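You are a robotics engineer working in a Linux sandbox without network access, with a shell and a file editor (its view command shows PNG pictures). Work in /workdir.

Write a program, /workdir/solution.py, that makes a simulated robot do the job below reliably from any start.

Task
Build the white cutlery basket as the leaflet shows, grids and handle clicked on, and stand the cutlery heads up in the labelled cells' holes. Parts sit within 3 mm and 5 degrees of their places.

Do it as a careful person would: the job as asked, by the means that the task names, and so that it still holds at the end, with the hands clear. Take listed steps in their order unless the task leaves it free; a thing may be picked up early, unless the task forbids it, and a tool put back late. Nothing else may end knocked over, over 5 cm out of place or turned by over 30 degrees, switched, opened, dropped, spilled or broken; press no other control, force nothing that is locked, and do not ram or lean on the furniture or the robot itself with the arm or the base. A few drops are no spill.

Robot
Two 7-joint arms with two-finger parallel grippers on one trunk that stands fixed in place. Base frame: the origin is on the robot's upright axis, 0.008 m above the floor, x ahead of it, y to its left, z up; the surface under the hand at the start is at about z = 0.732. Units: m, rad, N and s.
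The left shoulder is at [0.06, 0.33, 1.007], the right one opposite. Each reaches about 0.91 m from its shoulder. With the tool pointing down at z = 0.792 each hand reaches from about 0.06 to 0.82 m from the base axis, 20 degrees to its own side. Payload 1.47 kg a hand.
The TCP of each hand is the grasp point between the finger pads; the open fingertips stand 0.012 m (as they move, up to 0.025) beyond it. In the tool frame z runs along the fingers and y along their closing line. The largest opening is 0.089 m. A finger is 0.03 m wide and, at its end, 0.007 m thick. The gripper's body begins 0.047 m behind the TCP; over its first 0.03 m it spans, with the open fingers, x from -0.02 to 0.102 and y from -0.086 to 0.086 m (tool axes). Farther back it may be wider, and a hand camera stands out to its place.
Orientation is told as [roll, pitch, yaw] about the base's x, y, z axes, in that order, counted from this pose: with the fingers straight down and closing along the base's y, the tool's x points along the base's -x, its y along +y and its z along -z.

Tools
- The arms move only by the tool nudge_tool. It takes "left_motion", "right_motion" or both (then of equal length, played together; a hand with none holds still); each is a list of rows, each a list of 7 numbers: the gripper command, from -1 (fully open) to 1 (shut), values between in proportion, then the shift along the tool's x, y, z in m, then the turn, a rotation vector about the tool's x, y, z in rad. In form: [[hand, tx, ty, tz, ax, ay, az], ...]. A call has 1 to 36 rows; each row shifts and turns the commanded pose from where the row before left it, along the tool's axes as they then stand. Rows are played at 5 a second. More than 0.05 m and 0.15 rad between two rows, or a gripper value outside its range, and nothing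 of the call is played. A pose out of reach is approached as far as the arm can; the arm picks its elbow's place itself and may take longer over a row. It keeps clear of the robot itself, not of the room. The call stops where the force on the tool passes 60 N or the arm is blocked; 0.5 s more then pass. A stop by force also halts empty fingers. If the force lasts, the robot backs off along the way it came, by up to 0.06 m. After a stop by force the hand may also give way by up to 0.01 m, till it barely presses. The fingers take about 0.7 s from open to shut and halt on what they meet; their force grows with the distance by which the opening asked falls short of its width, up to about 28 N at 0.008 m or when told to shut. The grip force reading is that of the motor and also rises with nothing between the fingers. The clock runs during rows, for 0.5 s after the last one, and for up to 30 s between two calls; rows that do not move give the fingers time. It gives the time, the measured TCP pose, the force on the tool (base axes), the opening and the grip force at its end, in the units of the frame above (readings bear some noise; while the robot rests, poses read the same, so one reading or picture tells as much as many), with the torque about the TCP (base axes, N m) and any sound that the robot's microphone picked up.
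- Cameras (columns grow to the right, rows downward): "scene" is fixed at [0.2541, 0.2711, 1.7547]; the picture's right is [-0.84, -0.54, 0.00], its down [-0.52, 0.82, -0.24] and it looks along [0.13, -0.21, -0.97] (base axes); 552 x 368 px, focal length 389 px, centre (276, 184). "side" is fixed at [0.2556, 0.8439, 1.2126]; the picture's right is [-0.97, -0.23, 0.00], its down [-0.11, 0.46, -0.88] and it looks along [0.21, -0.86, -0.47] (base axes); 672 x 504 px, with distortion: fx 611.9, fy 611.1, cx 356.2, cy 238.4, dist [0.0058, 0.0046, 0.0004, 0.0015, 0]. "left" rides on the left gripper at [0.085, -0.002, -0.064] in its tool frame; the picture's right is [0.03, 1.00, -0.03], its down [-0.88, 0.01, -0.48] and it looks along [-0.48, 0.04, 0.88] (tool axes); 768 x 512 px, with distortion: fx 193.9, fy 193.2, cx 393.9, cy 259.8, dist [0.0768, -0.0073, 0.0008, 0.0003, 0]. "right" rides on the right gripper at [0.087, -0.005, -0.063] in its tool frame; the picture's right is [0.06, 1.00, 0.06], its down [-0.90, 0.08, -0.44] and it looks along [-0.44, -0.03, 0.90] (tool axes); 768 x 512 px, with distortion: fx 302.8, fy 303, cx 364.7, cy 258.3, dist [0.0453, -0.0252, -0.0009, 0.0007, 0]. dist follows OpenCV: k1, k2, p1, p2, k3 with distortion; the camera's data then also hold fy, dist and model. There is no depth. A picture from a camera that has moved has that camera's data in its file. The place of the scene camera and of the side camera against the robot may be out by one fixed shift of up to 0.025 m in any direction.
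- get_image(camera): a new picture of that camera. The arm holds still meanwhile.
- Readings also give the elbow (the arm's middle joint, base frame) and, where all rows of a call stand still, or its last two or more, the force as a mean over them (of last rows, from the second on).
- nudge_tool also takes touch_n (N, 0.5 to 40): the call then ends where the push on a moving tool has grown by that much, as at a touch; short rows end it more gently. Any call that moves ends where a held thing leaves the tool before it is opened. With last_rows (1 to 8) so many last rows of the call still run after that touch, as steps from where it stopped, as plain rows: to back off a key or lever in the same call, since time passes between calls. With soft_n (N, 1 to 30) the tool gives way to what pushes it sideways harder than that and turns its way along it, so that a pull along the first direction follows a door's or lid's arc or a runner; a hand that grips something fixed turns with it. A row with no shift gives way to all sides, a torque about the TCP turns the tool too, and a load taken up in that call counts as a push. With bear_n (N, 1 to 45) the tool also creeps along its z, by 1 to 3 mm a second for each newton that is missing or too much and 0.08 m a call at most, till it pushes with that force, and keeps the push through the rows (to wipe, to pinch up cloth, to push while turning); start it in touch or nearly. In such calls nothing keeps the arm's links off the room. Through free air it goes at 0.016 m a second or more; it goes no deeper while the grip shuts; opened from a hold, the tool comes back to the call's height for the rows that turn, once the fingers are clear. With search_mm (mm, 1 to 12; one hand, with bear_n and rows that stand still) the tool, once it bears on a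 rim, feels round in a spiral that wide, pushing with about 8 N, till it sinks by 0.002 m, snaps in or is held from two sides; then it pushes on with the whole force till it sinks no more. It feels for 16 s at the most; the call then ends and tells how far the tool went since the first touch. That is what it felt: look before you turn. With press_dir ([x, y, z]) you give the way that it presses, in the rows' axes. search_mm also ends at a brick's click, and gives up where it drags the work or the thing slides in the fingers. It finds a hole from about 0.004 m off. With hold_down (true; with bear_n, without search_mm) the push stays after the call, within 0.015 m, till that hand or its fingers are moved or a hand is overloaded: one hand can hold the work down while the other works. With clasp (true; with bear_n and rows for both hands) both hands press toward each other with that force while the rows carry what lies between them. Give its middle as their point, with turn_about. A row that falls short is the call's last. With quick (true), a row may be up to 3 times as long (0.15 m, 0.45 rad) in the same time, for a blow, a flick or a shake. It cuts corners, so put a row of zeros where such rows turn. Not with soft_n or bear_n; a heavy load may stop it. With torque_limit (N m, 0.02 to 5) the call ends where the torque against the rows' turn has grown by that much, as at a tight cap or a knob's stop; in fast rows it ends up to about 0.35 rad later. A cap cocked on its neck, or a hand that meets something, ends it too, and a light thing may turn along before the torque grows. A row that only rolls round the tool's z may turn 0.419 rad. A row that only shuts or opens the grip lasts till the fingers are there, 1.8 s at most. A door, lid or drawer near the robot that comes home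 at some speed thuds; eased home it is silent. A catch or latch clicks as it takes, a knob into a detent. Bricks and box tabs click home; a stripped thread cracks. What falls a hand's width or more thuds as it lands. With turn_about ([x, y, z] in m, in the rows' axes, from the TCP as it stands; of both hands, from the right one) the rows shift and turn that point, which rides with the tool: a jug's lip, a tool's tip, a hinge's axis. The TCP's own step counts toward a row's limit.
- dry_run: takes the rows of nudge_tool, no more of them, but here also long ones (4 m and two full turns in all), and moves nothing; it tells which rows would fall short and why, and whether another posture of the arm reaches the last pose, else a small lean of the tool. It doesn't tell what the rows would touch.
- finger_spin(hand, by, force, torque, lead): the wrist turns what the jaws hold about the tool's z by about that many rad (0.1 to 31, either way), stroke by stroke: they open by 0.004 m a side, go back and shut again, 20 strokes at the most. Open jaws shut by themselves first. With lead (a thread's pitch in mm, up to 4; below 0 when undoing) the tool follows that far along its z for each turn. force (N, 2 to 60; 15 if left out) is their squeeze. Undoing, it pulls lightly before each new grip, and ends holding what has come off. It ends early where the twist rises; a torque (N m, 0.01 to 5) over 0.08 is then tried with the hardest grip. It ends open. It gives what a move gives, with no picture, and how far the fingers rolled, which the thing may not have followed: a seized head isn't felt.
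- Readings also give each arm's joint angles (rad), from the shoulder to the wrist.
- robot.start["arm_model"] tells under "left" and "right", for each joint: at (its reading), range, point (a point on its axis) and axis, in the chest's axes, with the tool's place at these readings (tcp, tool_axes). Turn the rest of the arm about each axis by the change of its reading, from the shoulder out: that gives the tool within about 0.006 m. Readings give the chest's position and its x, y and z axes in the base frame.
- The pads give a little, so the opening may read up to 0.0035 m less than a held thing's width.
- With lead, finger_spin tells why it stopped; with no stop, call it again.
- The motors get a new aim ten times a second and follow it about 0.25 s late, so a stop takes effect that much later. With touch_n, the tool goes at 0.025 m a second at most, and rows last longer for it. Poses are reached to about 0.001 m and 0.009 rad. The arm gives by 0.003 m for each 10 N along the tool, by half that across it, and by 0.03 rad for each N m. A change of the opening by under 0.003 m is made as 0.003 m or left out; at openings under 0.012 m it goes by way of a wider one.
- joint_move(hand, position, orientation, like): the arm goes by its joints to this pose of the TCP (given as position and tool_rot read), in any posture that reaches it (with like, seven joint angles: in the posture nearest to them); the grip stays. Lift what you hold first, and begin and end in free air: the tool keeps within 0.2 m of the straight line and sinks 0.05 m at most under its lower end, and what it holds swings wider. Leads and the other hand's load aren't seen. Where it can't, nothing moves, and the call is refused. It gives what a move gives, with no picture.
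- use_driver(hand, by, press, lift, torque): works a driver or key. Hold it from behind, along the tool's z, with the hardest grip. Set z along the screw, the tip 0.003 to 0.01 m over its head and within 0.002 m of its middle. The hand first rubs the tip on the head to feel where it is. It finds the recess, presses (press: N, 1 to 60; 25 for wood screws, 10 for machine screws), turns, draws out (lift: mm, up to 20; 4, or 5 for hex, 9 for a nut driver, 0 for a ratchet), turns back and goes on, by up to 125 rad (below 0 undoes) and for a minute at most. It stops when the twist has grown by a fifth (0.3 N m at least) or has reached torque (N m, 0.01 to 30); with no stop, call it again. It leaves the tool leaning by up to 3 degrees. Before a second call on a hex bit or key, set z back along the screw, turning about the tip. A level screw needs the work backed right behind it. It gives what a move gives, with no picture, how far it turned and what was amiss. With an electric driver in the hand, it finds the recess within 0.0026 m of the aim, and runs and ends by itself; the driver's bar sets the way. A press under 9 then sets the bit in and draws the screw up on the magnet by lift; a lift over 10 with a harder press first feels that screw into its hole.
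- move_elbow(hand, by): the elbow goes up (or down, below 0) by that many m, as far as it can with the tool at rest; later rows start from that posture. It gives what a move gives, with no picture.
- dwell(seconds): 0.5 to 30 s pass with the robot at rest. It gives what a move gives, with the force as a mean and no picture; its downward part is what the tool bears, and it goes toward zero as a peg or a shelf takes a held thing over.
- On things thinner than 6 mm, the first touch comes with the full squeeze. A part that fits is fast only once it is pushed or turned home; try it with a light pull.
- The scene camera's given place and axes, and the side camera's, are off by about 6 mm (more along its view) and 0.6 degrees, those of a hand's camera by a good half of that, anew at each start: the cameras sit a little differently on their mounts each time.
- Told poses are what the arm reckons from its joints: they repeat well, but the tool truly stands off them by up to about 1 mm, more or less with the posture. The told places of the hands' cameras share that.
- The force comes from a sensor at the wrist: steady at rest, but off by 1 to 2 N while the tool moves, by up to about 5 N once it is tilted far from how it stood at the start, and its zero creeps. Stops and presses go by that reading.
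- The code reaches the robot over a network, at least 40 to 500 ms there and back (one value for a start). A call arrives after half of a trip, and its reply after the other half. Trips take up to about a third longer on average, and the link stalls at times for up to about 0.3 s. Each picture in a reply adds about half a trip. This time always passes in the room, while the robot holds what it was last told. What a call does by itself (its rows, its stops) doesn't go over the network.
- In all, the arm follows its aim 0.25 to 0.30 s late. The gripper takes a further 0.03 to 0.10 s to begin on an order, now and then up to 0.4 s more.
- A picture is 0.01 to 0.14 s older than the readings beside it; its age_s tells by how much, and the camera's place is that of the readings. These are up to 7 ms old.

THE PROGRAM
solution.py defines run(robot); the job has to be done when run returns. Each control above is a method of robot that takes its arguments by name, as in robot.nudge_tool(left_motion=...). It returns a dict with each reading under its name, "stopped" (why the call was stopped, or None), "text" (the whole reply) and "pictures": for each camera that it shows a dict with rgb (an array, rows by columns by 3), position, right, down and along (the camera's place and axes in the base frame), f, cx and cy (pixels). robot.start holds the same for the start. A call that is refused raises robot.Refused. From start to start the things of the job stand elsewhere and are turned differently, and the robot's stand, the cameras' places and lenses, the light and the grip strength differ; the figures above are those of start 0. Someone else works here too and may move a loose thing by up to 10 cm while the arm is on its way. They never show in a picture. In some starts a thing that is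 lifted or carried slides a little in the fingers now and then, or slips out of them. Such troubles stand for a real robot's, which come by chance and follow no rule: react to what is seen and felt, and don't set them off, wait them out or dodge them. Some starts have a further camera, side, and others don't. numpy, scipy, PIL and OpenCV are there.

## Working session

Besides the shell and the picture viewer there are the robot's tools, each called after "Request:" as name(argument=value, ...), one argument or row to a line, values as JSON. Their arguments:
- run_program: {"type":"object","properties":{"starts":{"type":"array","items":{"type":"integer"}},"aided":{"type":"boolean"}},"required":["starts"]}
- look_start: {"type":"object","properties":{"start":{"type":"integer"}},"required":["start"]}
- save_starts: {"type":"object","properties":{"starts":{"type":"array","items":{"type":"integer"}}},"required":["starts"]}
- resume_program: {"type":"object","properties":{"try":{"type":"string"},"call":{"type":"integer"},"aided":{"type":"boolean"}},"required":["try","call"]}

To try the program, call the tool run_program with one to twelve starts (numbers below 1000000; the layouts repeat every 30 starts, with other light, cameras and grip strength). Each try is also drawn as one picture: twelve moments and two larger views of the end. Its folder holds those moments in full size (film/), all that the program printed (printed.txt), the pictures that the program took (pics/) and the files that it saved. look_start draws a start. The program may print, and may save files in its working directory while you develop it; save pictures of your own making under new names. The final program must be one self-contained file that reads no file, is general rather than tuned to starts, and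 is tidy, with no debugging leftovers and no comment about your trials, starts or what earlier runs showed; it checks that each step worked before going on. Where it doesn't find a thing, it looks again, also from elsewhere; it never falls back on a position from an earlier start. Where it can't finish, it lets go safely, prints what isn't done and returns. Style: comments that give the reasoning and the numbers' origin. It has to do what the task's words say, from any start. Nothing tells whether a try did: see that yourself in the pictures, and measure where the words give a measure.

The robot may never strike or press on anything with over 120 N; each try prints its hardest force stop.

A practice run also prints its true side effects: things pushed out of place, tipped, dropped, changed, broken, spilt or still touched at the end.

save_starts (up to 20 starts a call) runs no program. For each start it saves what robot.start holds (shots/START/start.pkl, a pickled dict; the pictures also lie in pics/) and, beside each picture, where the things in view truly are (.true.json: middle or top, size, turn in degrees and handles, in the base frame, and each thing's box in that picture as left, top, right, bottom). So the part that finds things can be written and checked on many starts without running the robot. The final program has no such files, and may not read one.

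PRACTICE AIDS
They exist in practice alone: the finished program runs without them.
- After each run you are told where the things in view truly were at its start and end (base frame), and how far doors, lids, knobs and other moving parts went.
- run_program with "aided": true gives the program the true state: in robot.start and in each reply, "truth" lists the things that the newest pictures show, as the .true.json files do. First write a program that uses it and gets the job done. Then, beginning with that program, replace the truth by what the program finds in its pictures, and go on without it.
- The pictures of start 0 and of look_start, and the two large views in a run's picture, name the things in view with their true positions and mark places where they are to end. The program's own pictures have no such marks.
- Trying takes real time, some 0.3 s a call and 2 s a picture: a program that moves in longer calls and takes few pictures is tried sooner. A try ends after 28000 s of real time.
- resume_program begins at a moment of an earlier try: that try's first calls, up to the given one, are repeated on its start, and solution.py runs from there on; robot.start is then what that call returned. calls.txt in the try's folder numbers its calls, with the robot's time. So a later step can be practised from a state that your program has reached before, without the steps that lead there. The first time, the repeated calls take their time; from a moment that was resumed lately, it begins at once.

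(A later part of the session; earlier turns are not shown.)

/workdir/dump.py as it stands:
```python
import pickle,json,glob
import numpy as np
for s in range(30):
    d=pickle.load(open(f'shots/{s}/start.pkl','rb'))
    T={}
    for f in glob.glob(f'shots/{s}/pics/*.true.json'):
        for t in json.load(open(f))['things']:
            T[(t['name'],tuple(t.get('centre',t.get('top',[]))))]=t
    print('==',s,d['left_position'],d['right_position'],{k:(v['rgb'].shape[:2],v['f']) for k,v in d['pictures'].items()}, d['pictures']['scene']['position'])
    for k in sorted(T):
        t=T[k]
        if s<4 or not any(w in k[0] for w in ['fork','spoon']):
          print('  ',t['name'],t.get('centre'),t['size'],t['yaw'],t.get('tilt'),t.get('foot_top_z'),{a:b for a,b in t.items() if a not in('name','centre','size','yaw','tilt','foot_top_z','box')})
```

View /workdir/v/a.png

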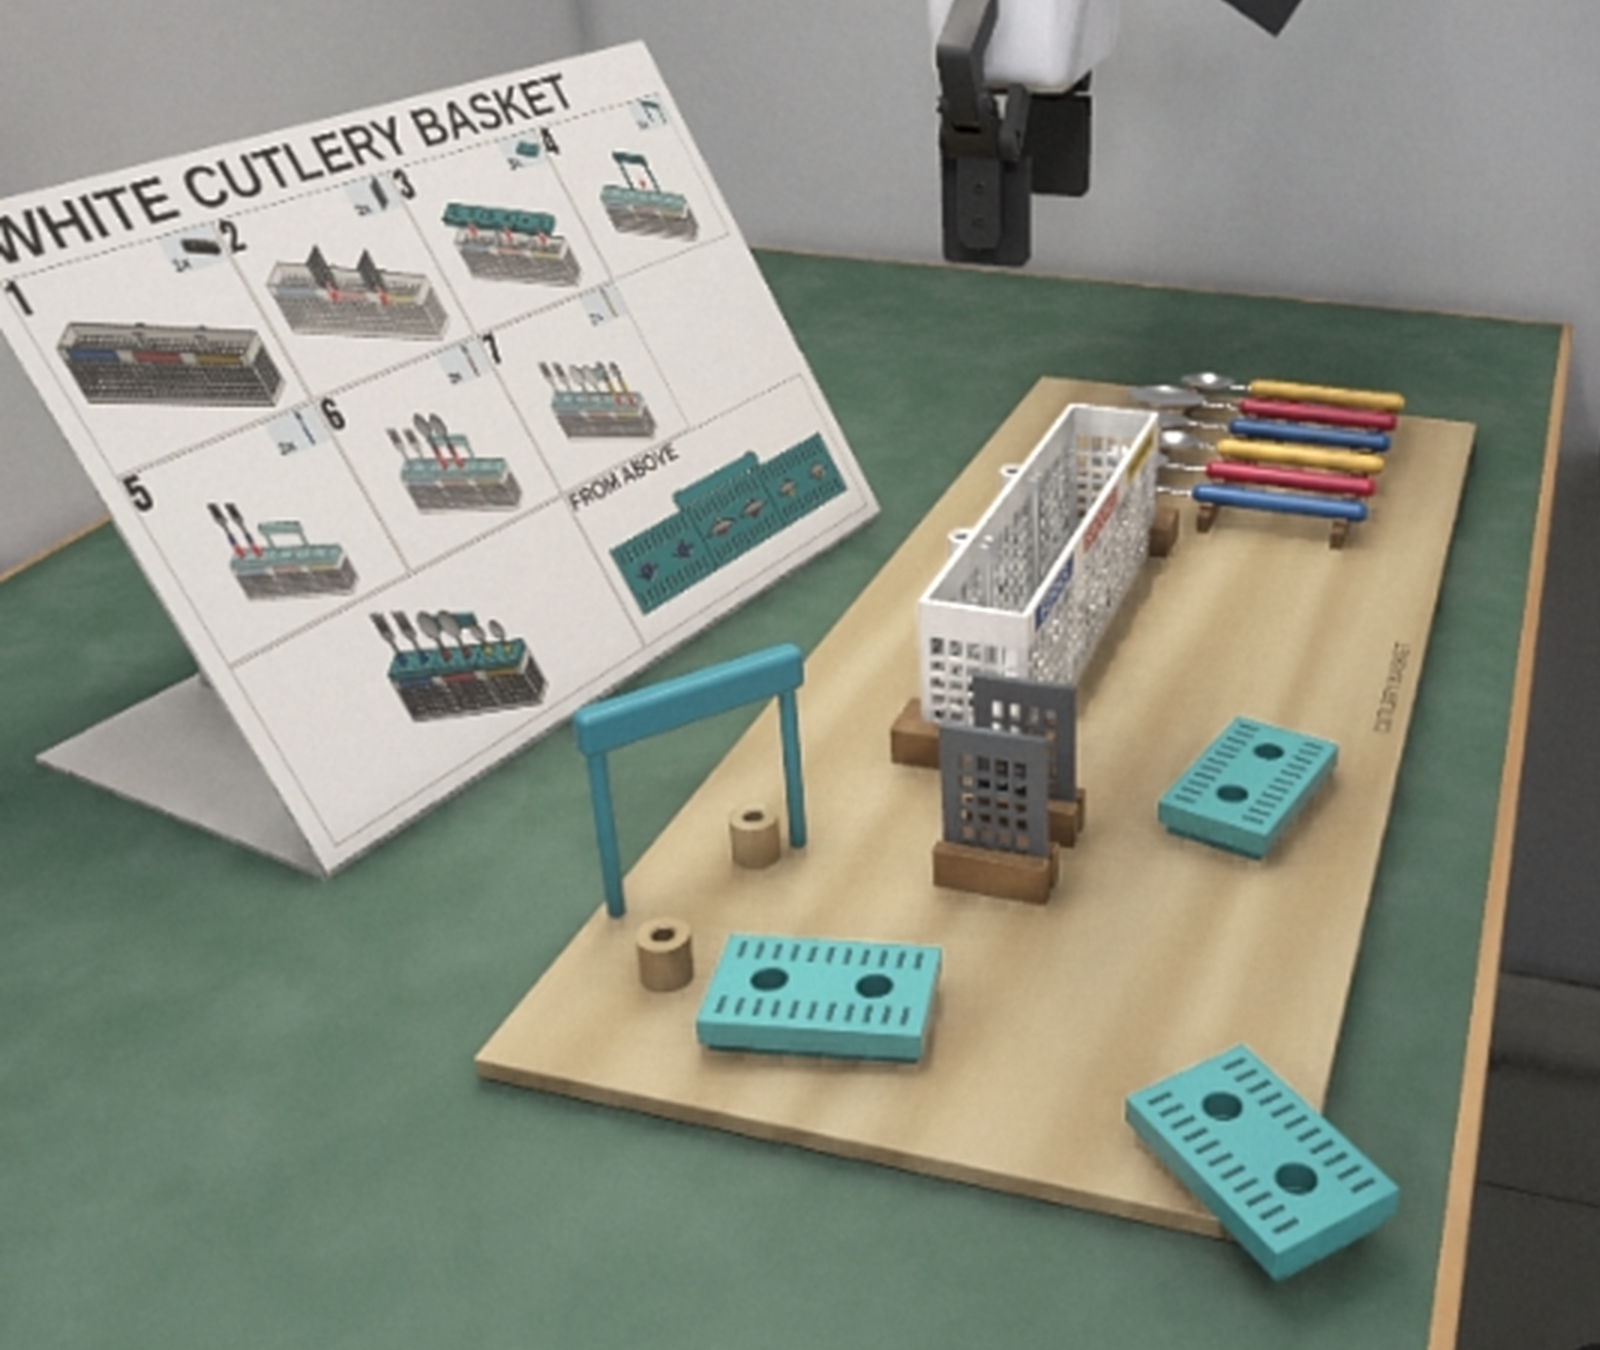

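```bash
cd /workdir; sed -i "s/t\['size'\],t\['yaw'\]/t.get('size'),t.get('yaw')/" dump.py; python3 dump.py | tail -n +150; python3 -c "
from PIL import Image, ImageDraw
for k in range(5):
    M=Image.new('RGB',(672*3,504*2))
    for i in range(6):
        s=k*6+i
        im=Image.open(f'shots/{s}/pics/000_side.png').convert('RGB'); ImageDraw.Draw(im).text((5,5),str(s),fill='red')
        M.paste(im,(672*(i%3),504*(i//3)))
    M.save(f'v/side{k}.png')
"
```

```text
   teal handle [0.734, 0.206, 0.802] [0.096, 0.011, 0.097] 45.0 0 [0.753, 0.85] {}
   white cutlery basket [0.671, -0.07, 0.793] [0.251, 0.065, 0.08] -93.0 0 [0.753, 0.833] {}
== 14 [0.3641, 0.1435, 1.0984] [0.3334, -0.6222, 1.0392] {'scene': ((368, 552), 286.4), 'right': ((512, 768), 280.6), 'left': ((512, 768), 244.9), 'side': ((504, 672), 552.6)} [ 0.7371 -0.1163  1.9504]
   grey divider [0.609, 0.168, 0.799] [0.004, 0.045, 0.076] -80.0 2 [0.761, 0.837] {}
   grey divider [0.617, 0.126, 0.799] [0.004, 0.045, 0.076] -80.0 2 [0.761, 0.837] {}
   teal grid [0.444, 0.267, 0.77] [0.083, 0.051, 0.017] -26.0 0 [0.761, 0.778] {}
   teal grid [0.503, 0.01, 0.77] [0.083, 0.051, 0.017] -91.0 0 [0.761, 0.778] {}
   teal grid [0.598, 0.283, 0.77] [0.083, 0.051, 0.017] 6.0 0 [0.761, 0.778] {}
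   teal handle [0.716, 0.218, 0.81] [0.097, 0.011, 0.098] -71.0 0 [0.761, 0.859] {}
== 15 [0.3603, 0.1524, 1.1195] [0.3576, -0.1591, 1.0968] {'scene': ((368, 552), 379.0), 'right': ((512, 768), 323.0), 'left': ((512, 768), 228.4), 'side': ((504, 672), 663.7)} [ 0.727  -0.0903  1.7192]
   cutlery basket board [0.511, 0.001, 0.756] [0.729, 0.299, 0.032] -95.0 0 [0.74, 0.772] {}
   grey divider [0.526, 0.17, 0.789] [0.004, 0.044, 0.075] -95.0 2 [0.751, 0.826] {}
   grey divider [0.53, 0.212, 0.789] [0.004, 0.044, 0.075] -95.0 2 [0.751, 0.826] {}
   teal grid [0.371, 0.258, 0.756] [0.082, 0.05, 0.017] -91.0 18 [0.739, 0.773] {}
   teal grid [0.381, 0.157, 0.76] [0.082, 0.05, 0.017] -59.0 0 [0.751, 0.768] {}
   teal grid [0.554, 0.31, 0.76] [0.082, 0.05, 0.017] -69.0 0 [0.751, 0.768] {}
   teal handle [0.641, 0.229, 0.8] [0.096, 0.011, 0.096] -163.0 0 [0.751, 0.848] {}
   white cutlery basket [0.555, -0.003, 0.791] [0.25, 0.065, 0.079] -95.0 0 [0.751, 0.831] {}
== 16 [0.3771, 0.1048, 1.0861] [0.4145, -0.2048, 1.0758] {'scene': ((368, 552), 445.9), 'right': ((512, 768), 242.8), 'left': ((512, 768), 247.6), 'side': ((504, 672), 580.2)} [ 6.2150e-01 -7.0000e-04  1.7858e+00]
   cutlery basket board [0.51, -0.03, 0.752] [0.722, 0.296, 0.031] -101.0 0 [0.736, 0.768] {}
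   grey divider [0.538, 0.145, 0.784] [0.004, 0.043, 0.074] -104.0 5 [0.747, 0.821] {}
   grey divider [0.551, 0.175, 0.784] [0.004, 0.043, 0.074] -101.0 2 [0.747, 0.821] {}
   teal grid [0.428, 0.27, 0.756] [0.081, 0.05, 0.017] 61.0 0 [0.747, 0.764] {}
   teal grid [0.455, 0.102, 0.756] [0.081, 0.05, 0.017] -153.0 0 [0.747, 0.764] {}
   teal grid [0.566, 0.333, 0.753] [0.081, 0.05, 0.017] -14.0 25 [0.735, 0.772] {}
   teal handle [0.664, 0.222, 0.795] [0.095, 0.011, 0.095] -93.0 0 [0.747, 0.843] {}
   white cutlery basket [0.553, -0.039, 0.787] [0.247, 0.064, 0.079] -101.0 0 [0.747, 0.826] {}
== 17 [0.4392, 0.145, 1.0682] [0.497, -0.2947, 1.0054] {'scene': ((368, 552), 412.9), 'right': ((512, 768), 259.0), 'left': ((512, 768), 189.1), 'side': ((504, 672), 710.0)} [ 0.113  -0.1403  1.7488]
   basket leaflet [0.73, 0.043, 0.863] [0.42, 0.193, 0.265] -85.0 0 [0.73, 0.995] {}
   cutlery basket board [0.417, 0.011, 0.746] [0.736, 0.302, 0.032] -89.0 0 [0.73, 0.762] {}
   grey divider [0.412, 0.224, 0.779] [0.004, 0.044, 0.076] -89.0 2 [0.741, 0.817] {}
   grey divider [0.413, 0.182, 0.779] [0.004, 0.044, 0.076] -89.0 2 [0.741, 0.817] {}
   teal grid [0.273, 0.362, 0.75] [0.082, 0.051, 0.017] -23.0 0 [0.741, 0.758] {}
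   teal grid [0.298, 0.079, 0.75] [0.082, 0.051, 0.017] -80.0 0 [0.741, 0.758] {}
   teal grid [0.435, 0.361, 0.75] [0.082, 0.051, 0.017] -35.0 0 [0.741, 0.758] {}
   teal handle [0.5, 0.288, 0.79] [0.097, 0.011, 0.097] 4.0 0 [0.741, 0.839] {}
   white cutlery basket [0.462, 0.012, 0.782] [0.252, 0.065, 0.08] -89.0 0 [0.741, 0.822] {}
== 18 [0.4654, 0.6497, 1.0185] [0.4222, -0.1881, 1.0575] {'scene': ((368, 552), 406.6), 'right': ((512, 768), 347.5), 'left': ((512, 768), 224.6), 'side': ((504, 672), 649.8)} [0.6716 0.1741 1.8889]
   cutlery basket board [0.588, -0.021, 0.753] [0.744, 0.305, 0.032] -104.0 0 [0.736, 0.769] {}
   grey divider [0.629, 0.147, 0.786] [0.004, 0.045, 0.076] -104.0 2 [0.748, 0.824] {}
   grey divider [0.639, 0.189, 0.786] [0.004, 0.045, 0.076] -104.0 2 [0.748, 0.824] {}
   teal grid [0.474, 0.148, 0.756] [0.083, 0.052, 0.017] 1.0 0 [0.748, 0.765] {}
   teal grid [0.568, 0.312, 0.756] [0.083, 0.052, 0.017] -48.0 0 [0.748, 0.765] {}
   teal grid [0.69, 0.34, 0.756] [0.083, 0.052, 0.017] -36.0 19 [0.735, 0.777] {}
   teal handle [0.76, 0.235, 0.797] [0.098, 0.011, 0.098] 170.0 0 [0.748, 0.846] {}
   white cutlery basket [0.632, -0.031, 0.788] [0.255, 0.066, 0.081] -104.0 0 [0.748, 0.829] {}
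   yellow cloth [0.742, 0.731, 0.751] None None None None {'corners': [[0.641, 0.864, 0.751], [0.726, 0.64, 0.752], [0.808, 0.601, 0.737], [0.811, 0.853, 0.737]], 'top_z': 0.792, 'own_corners': [[0.808, 0.601, 0.737], [0.762, 0.656, 0.737], [0.714, 0.85, 0.737], [0.811, 0.853, 0.737]], 'lies_open': 0.31}
== 19 [0.4339, 0.1599, 1.0609] [0.432, -0.1667, 1.0201] {'scene': ((368, 552), 412.5), 'right': ((512, 768), 237.8), 'left': ((512, 768), 193.9), 'side': ((504, 672), 675.6)} [ 0.1701 -0.0689  1.7556]
   basket leaflet [0.762, 0.071, 0.869] [0.42, 0.193, 0.265] -80.0 0 [0.736, 1.002] {}
   cutlery basket board [0.434, 0.038, 0.753] [0.75, 0.308, 0.033] -83.0 0 [0.736, 0.769] {}
   grey divider [0.409, 0.254, 0.786] [0.004, 0.045, 0.077] -83.0 2 [0.748, 0.825] {}
   grey divider [0.414, 0.211, 0.786] [0.004, 0.045, 0.077] -83.0 2 [0.748, 0.825] {}
   teal grid [0.273, 0.352, 0.757] [0.084, 0.052, 0.017] -85.0 0 [0.748, 0.765] {}
   teal grid [0.295, 0.175, 0.757] [0.084, 0.052, 0.017] -80.0 0 [0.748, 0.765] {}
   teal grid [0.409, 0.316, 0.757] [0.084, 0.052, 0.017] -153.0 0 [0.748, 0.765] {}
   teal handle [0.505, 0.306, 0.797] [0.099, 0.012, 0.099] -97.0 0 [0.748, 0.847] {}
   white cutlery basket [0.479, 0.043, 0.789] [0.257, 0.066, 0.082] -83.0 0 [0.748, 0.83] {}
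== 20 [0.406, 0.2222, 1.07] [0.2753, -0.5297, 1.0896] {'scene': ((368, 552), 475.8), 'right': ((512, 768), 221.0), 'left': ((512, 768), 241.0), 'side': ((504, 672), 618.9)} [ 0.3851 -0.3977  1.8727]
   cutlery basket board [0.624, 0.027, 0.764] [0.769, 0.315, 0.034] -84.0 0 [0.747, 0.78] {}
   grey divider [0.599, 0.248, 0.798] [0.004, 0.046, 0.079] -84.0 2 [0.759, 0.838] {}
   grey divider [0.604, 0.204, 0.798] [0.004, 0.046, 0.079] -84.0 2 [0.759, 0.838] {}
   teal grid [0.445, 0.387, 0.768] [0.086, 0.053, 0.018] 26.0 0 [0.759, 0.776] {}
   teal grid [0.469, 0.217, 0.768] [0.086, 0.053, 0.018] 37.0 0 [0.759, 0.776] {}
   teal grid [0.605, 0.313, 0.768] [0.086, 0.053, 0.018] -74.0 0 [0.759, 0.776] {}
   teal handle [0.691, 0.317, 0.809] [0.101, 0.012, 0.102] -21.0 0 [0.759, 0.86] {}
   white cutlery basket [0.67, 0.032, 0.801] [0.263, 0.068, 0.084] -84.0 0 [0.759, 0.842] {}
== 21 [0.4199, 0.1957, 1.0849] [0.418, -0.1983, 1.0359] {'scene': ((368, 552), 459.3), 'right': ((512, 768), 225.7), 'left': ((512, 768), 223.9), 'side': ((504, 672), 703.0)} [0.3626 0.1058 1.7817]
   cutlery basket board [0.576, 0.048, 0.746] [0.738, 0.303, 0.032] -95.0 0 [0.73, 0.762] {}
   grey divider [0.591, 0.219, 0.779] [0.004, 0.044, 0.076] -95.0 2 [0.742, 0.817] {}
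   grey divider [0.594, 0.262, 0.779] [0.004, 0.044, 0.076] -95.0 2 [0.742, 0.817] {}
   teal grid [0.442, 0.137, 0.75] [0.083, 0.051, 0.017] 89.0 0 [0.742, 0.759] {}
   teal grid [0.463, 0.024, 0.75] [0.083, 0.051, 0.017] -95.0 0 [0.742, 0.759] {}
   teal grid [0.631, 0.439, 0.741] [0.083, 0.051, 0.017] 177.0 7 [0.73, 0.753] {}
   teal handle [0.715, 0.303, 0.79] [0.097, 0.011, 0.097] -143.0 0 [0.742, 0.839] {}
   white cutlery basket [0.621, 0.044, 0.782] [0.253, 0.065, 0.08] -95.0 0 [0.742, 0.822] {}
== 22 [0.3702, 0.1275, 1.0933] [0.4285, -0.1739, 1.0188] {'scene': ((368, 552), 505.5), 'right': ((512, 768), 249.9), 'left': ((512, 768), 201.7), 'side': ((504, 672), 689.1)} [0.4006 0.1783 2.1457]
   cutlery basket board [0.455, 0.031, 0.754] [0.742, 0.304, 0.032] -98.0 0 [0.737, 0.77] {}
   grey divider [0.478, 0.202, 0.787] [0.004, 0.045, 0.076] -98.0 2 [0.749, 0.825] {}
   grey divider [0.484, 0.244, 0.787] [0.004, 0.045, 0.076] -98.0 2 [0.749, 0.825] {}
   teal grid [0.408, 0.142, 0.757] [0.083, 0.051, 0.017] 105.0 0 [0.749, 0.766] {}
   teal grid [0.432, 0.358, 0.757] [0.083, 0.051, 0.017] -108.0 0 [0.749, 0.766] {}
   teal grid [0.52, 0.394, 0.757] [0.083, 0.051, 0.017] 67.0 0 [0.749, 0.766] {}
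   teal handle [0.58, 0.286, 0.798] [0.098, 0.011, 0.098] 140.0 0 [0.749, 0.847] {}
   white cutlery basket [0.5, 0.025, 0.789] [0.254, 0.066, 0.081] -98.0 0 [0.749, 0.83] {}
== 23 [0.4141, 0.2067, 1.0629] [0.4449, -0.1255, 1.0497] {'scene': ((368, 552), 329.8), 'right': ((512, 768), 270.0), 'left': ((512, 768), 236.3), 'side': ((504, 672), 604.0)} [ 0.2533 -0.0641  1.7393]
   basket leaflet [0.732, 0.21, 0.869] [0.42, 0.193, 0.265] -72.0 0 [0.737, 1.002] {}
   cutlery basket board [0.419, 0.072, 0.753] [0.737, 0.303, 0.032] -84.0 0 [0.737, 0.769] {}
   grey divider [0.399, 0.285, 0.786] [0.004, 0.044, 0.076] -84.0 2 [0.748, 0.824] {}
   grey divider [0.403, 0.243, 0.786] [0.004, 0.044, 0.076] -84.0 2 [0.748, 0.824] {}
   teal grid [0.29, 0.33, 0.757] [0.083, 0.051, 0.017] -160.0 0 [0.748, 0.765] {}
   teal grid [0.296, 0.183, 0.757] [0.083, 0.051, 0.017] 102.0 0 [0.748, 0.765] {}
   teal grid [0.396, 0.353, 0.757] [0.083, 0.051, 0.017] 84.0 0 [0.748, 0.765] {}
   teal handle [0.495, 0.335, 0.797] [0.097, 0.011, 0.097] 71.0 0 [0.748, 0.846] {}
   white cutlery basket [0.464, 0.077, 0.788] [0.252, 0.065, 0.08] -84.0 0 [0.748, 0.828] {}
== 24 [0.3652, 0.1412, 1.0847] [0.3671, -0.1366, 1.0982] {'scene': ((368, 552), 415.7), 'right': ((512, 768), 234.0), 'left': ((512, 768), 290.1), 'side': ((504, 672), 659.8)} [0.3522 0.2502 1.7751]
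   cutlery basket board [0.587, 0.012, 0.75] [0.752, 0.308, 0.033] -80.0 0 [0.733, 0.766] {}
   grey divider [0.551, 0.227, 0.783] [0.004, 0.045, 0.077] -80.0 2 [0.745, 0.822] {}
   grey divider [0.558, 0.184, 0.783] [0.004, 0.045, 0.077] -80.0 2 [0.745, 0.822] {}
   teal grid [0.392, 0.291, 0.753] [0.084, 0.052, 0.017] 77.0 0 [0.745, 0.762] {}
   teal grid [0.522, 0.108, 0.753] [0.084, 0.052, 0.017] -3.0 0 [0.745, 0.762] {}
   teal grid [0.53, 0.356, 0.753] [0.084, 0.052, 0.017] 61.0 0 [0.745, 0.762] {}
   teal handle [0.634, 0.308, 0.794] [0.099, 0.012, 0.099] 156.0 0 [0.745, 0.844] {}
   white cutlery basket [0.632, 0.02, 0.786] [0.257, 0.066, 0.082] -80.0 0 [0.745, 0.827] {}
== 25 [0.4084, 0.2176, 1.0279] [0.4418, -0.1383, 1.0365] {'scene': ((368, 552), 395.6), 'right': ((512, 768), 238.5), 'left': ((512, 768), 273.6), 'side': ((504, 672), 667.5)} [0.4978 0.3379 1.7525]
   cutlery basket board [0.668, 0.041, 0.758] [0.765, 0.314, 0.033] -96.0 0 [0.741, 0.775] {}
   grey divider [0.688, 0.218, 0.792] [0.004, 0.046, 0.078] -96.0 2 [0.753, 0.832] {}
   grey divider [0.692, 0.262, 0.792] [0.004, 0.046, 0.078] -96.0 2 [0.753, 0.832] {}
   teal grid [0.541, 0.256, 0.762] [0.086, 0.053, 0.018] 141.0 0 [0.753, 0.771] {}
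   teal grid [0.615, 0.379, 0.762] [0.086, 0.053, 0.018] 60.0 0 [0.753, 0.771] {}
   teal grid [0.729, 0.331, 0.762] [0.086, 0.053, 0.018] -102.0 0 [0.753, 0.771] {}
   teal handle [0.781, 0.301, 0.804] [0.1, 0.012, 0.101] 73.0 0 [0.753, 0.854] {}
   white cutlery basket [0.714, 0.036, 0.795] [0.262, 0.068, 0.083] -96.0 0 [0.753, 0.837] {}
== 26 [0.3666, 0.1378, 1.0925] [0.4109, -0.2124, 1.0781] {'scene': ((368, 552), 425.9), 'right': ((512, 768), 206.6), 'left': ((512, 768), 292.7), 'side': ((504, 672), 581.8)} [ 0.3616 -0.0218  1.7785]
   cutlery basket board [0.604, 0.043, 0.76] [0.729, 0.299, 0.032] -80.0 0 [0.744, 0.776] {}
   grey divider [0.569, 0.251, 0.792] [0.004, 0.044, 0.075] -80.0 2 [0.755, 0.83] {}
   grey divider [0.576, 0.209, 0.792] [0.004, 0.044, 0.075] -80.0 2 [0.755, 0.83] {}
   teal grid [0.428, 0.359, 0.763] [0.082, 0.05, 0.017] 97.0 0 [0.755, 0.772] {}
   teal grid [0.449, 0.181, 0.763] [0.082, 0.05, 0.017] -126.0 0 [0.755, 0.772] {}
   teal grid [0.541, 0.389, 0.763] [0.082, 0.05, 0.017] -150.0 0 [0.755, 0.772] {}
   teal handle [0.651, 0.342, 0.803] [0.096, 0.011, 0.096] 1.0 0 [0.755, 0.851] {}
   white cutlery basket [0.648, 0.05, 0.795] [0.249, 0.064, 0.079] -80.0 0 [0.755, 0.834] {}
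== 27 [0.3654, 0.1416, 1.1252] [0.4029, -0.2264, 1.0755] {'scene': ((368, 552), 505.5), 'right': ((512, 768), 245.6), 'left': ((512, 768), 294.5), 'side': ((504, 672), 603.5)} [ 0.0162 -0.0493  2.1051]
   cutlery basket board [0.396, 0.018, 0.757] [0.724, 0.297, 0.032] -89.0 0 [0.742, 0.773] {}
   grey divider [0.37, 0.238, 0.79] [0.004, 0.044, 0.074] -88.0 2 [0.753, 0.827] {}
   grey divider [0.394, 0.187, 0.79] [0.004, 0.044, 0.074] -89.0 2 [0.753, 0.827] {}
   teal grid [0.244, 0.279, 0.761] [0.081, 0.05, 0.017] 59.0 0 [0.753, 0.77] {}
   teal grid [0.259, 0.08, 0.761] [0.081, 0.05, 0.017] 4.0 0 [0.753, 0.77] {}
   teal grid [0.426, 0.393, 0.759] [0.081, 0.05, 0.017] -59.0 12 [0.741, 0.777] {}
   teal handle [0.474, 0.272, 0.801] [0.095, 0.011, 0.096] 47.0 0 [0.753, 0.849] {}
   white cutlery basket [0.44, 0.019, 0.792] [0.248, 0.064, 0.079] -89.0 0 [0.753, 0.832] {}
== 28 [0.3658, 0.139, 1.1194] [0.4267, -0.1791, 1.024] {'scene': ((368, 552), 428.9), 'right': ((512, 768), 268.2), 'left': ((512, 768), 248.3), 'side': ((504, 672), 578.9)} [0.6392 0.2716 1.7557]
   basket leaflet [0.772, 0.04, 0.872] [0.42, 0.193, 0.265] -83.0 0 [0.739, 1.004] {}
   cutlery basket board [0.474, 0.037, 0.755] [0.728, 0.299, 0.032] -85.0 0 [0.739, 0.771] {}
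   grey divider [0.455, 0.247, 0.788] [0.004, 0.044, 0.075] -85.0 2 [0.75, 0.825] {}
   grey divider [0.458, 0.204, 0.788] [0.004, 0.044, 0.075] -85.0 0 [0.75, 0.825] {}
   teal grid [0.285, 0.405, 0.755] [0.082, 0.05, 0.017] 135.0 12 [0.739, 0.771] {}
   teal grid [0.382, 0.161, 0.759] [0.082, 0.05, 0.017] 101.0 0 [0.75, 0.767] {}
   teal grid [0.479, 0.31, 0.759] [0.082, 0.05, 0.017] 95.0 0 [0.75, 0.767] {}
   teal handle [0.559, 0.311, 0.798] [0.096, 0.011, 0.096] -113.0 0 [0.75, 0.846] {}
   white cutlery basket [0.518, 0.041, 0.79] [0.249, 0.064, 0.079] -85.0 0 [0.75, 0.829] {}
== 29 [0.4519, 0.1, 1.0334] [0.4012, -0.2305, 1.0393] {'scene': ((368, 552), 440.5), 'right': ((512, 768), 241.7), 'left': ((512, 768), 291.2), 'side': ((504, 672), 689.1)} [ 0.0588 -0.1817  1.7391]
   basket leaflet [0.721, -0.011, 0.877] [0.42, 0.193, 0.265] -100.0 0 [0.744, 1.009] {}
   cutlery basket board [0.403, 0.006, 0.76] [0.754, 0.309, 0.033] -88.0 0 [0.744, 0.777] {}
   grey divider [0.396, 0.224, 0.794] [0.004, 0.045, 0.077] -88.0 2 [0.756, 0.833] {}
   grey divider [0.397, 0.181, 0.794] [0.004, 0.045, 0.077] -88.0 2 [0.756, 0.833] {}
   teal grid [0.261, 0.016, 0.764] [0.084, 0.052, 0.017] 106.0 0 [0.756, 0.773] {}
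   teal grid [0.265, 0.365, 0.764] [0.084, 0.052, 0.017] -132.0 0 [0.756, 0.773] {}
   teal grid [0.423, 0.293, 0.764] [0.084, 0.052, 0.017] 135.0 0 [0.756, 0.773] {}
   teal handle [0.511, 0.257, 0.805] [0.099, 0.012, 0.1] -66.0 0 [0.756, 0.855] {}
   white cutlery basket [0.449, 0.007, 0.797] [0.258, 0.067, 0.082] -88.0 0 [0.756, 0.838] {}
```

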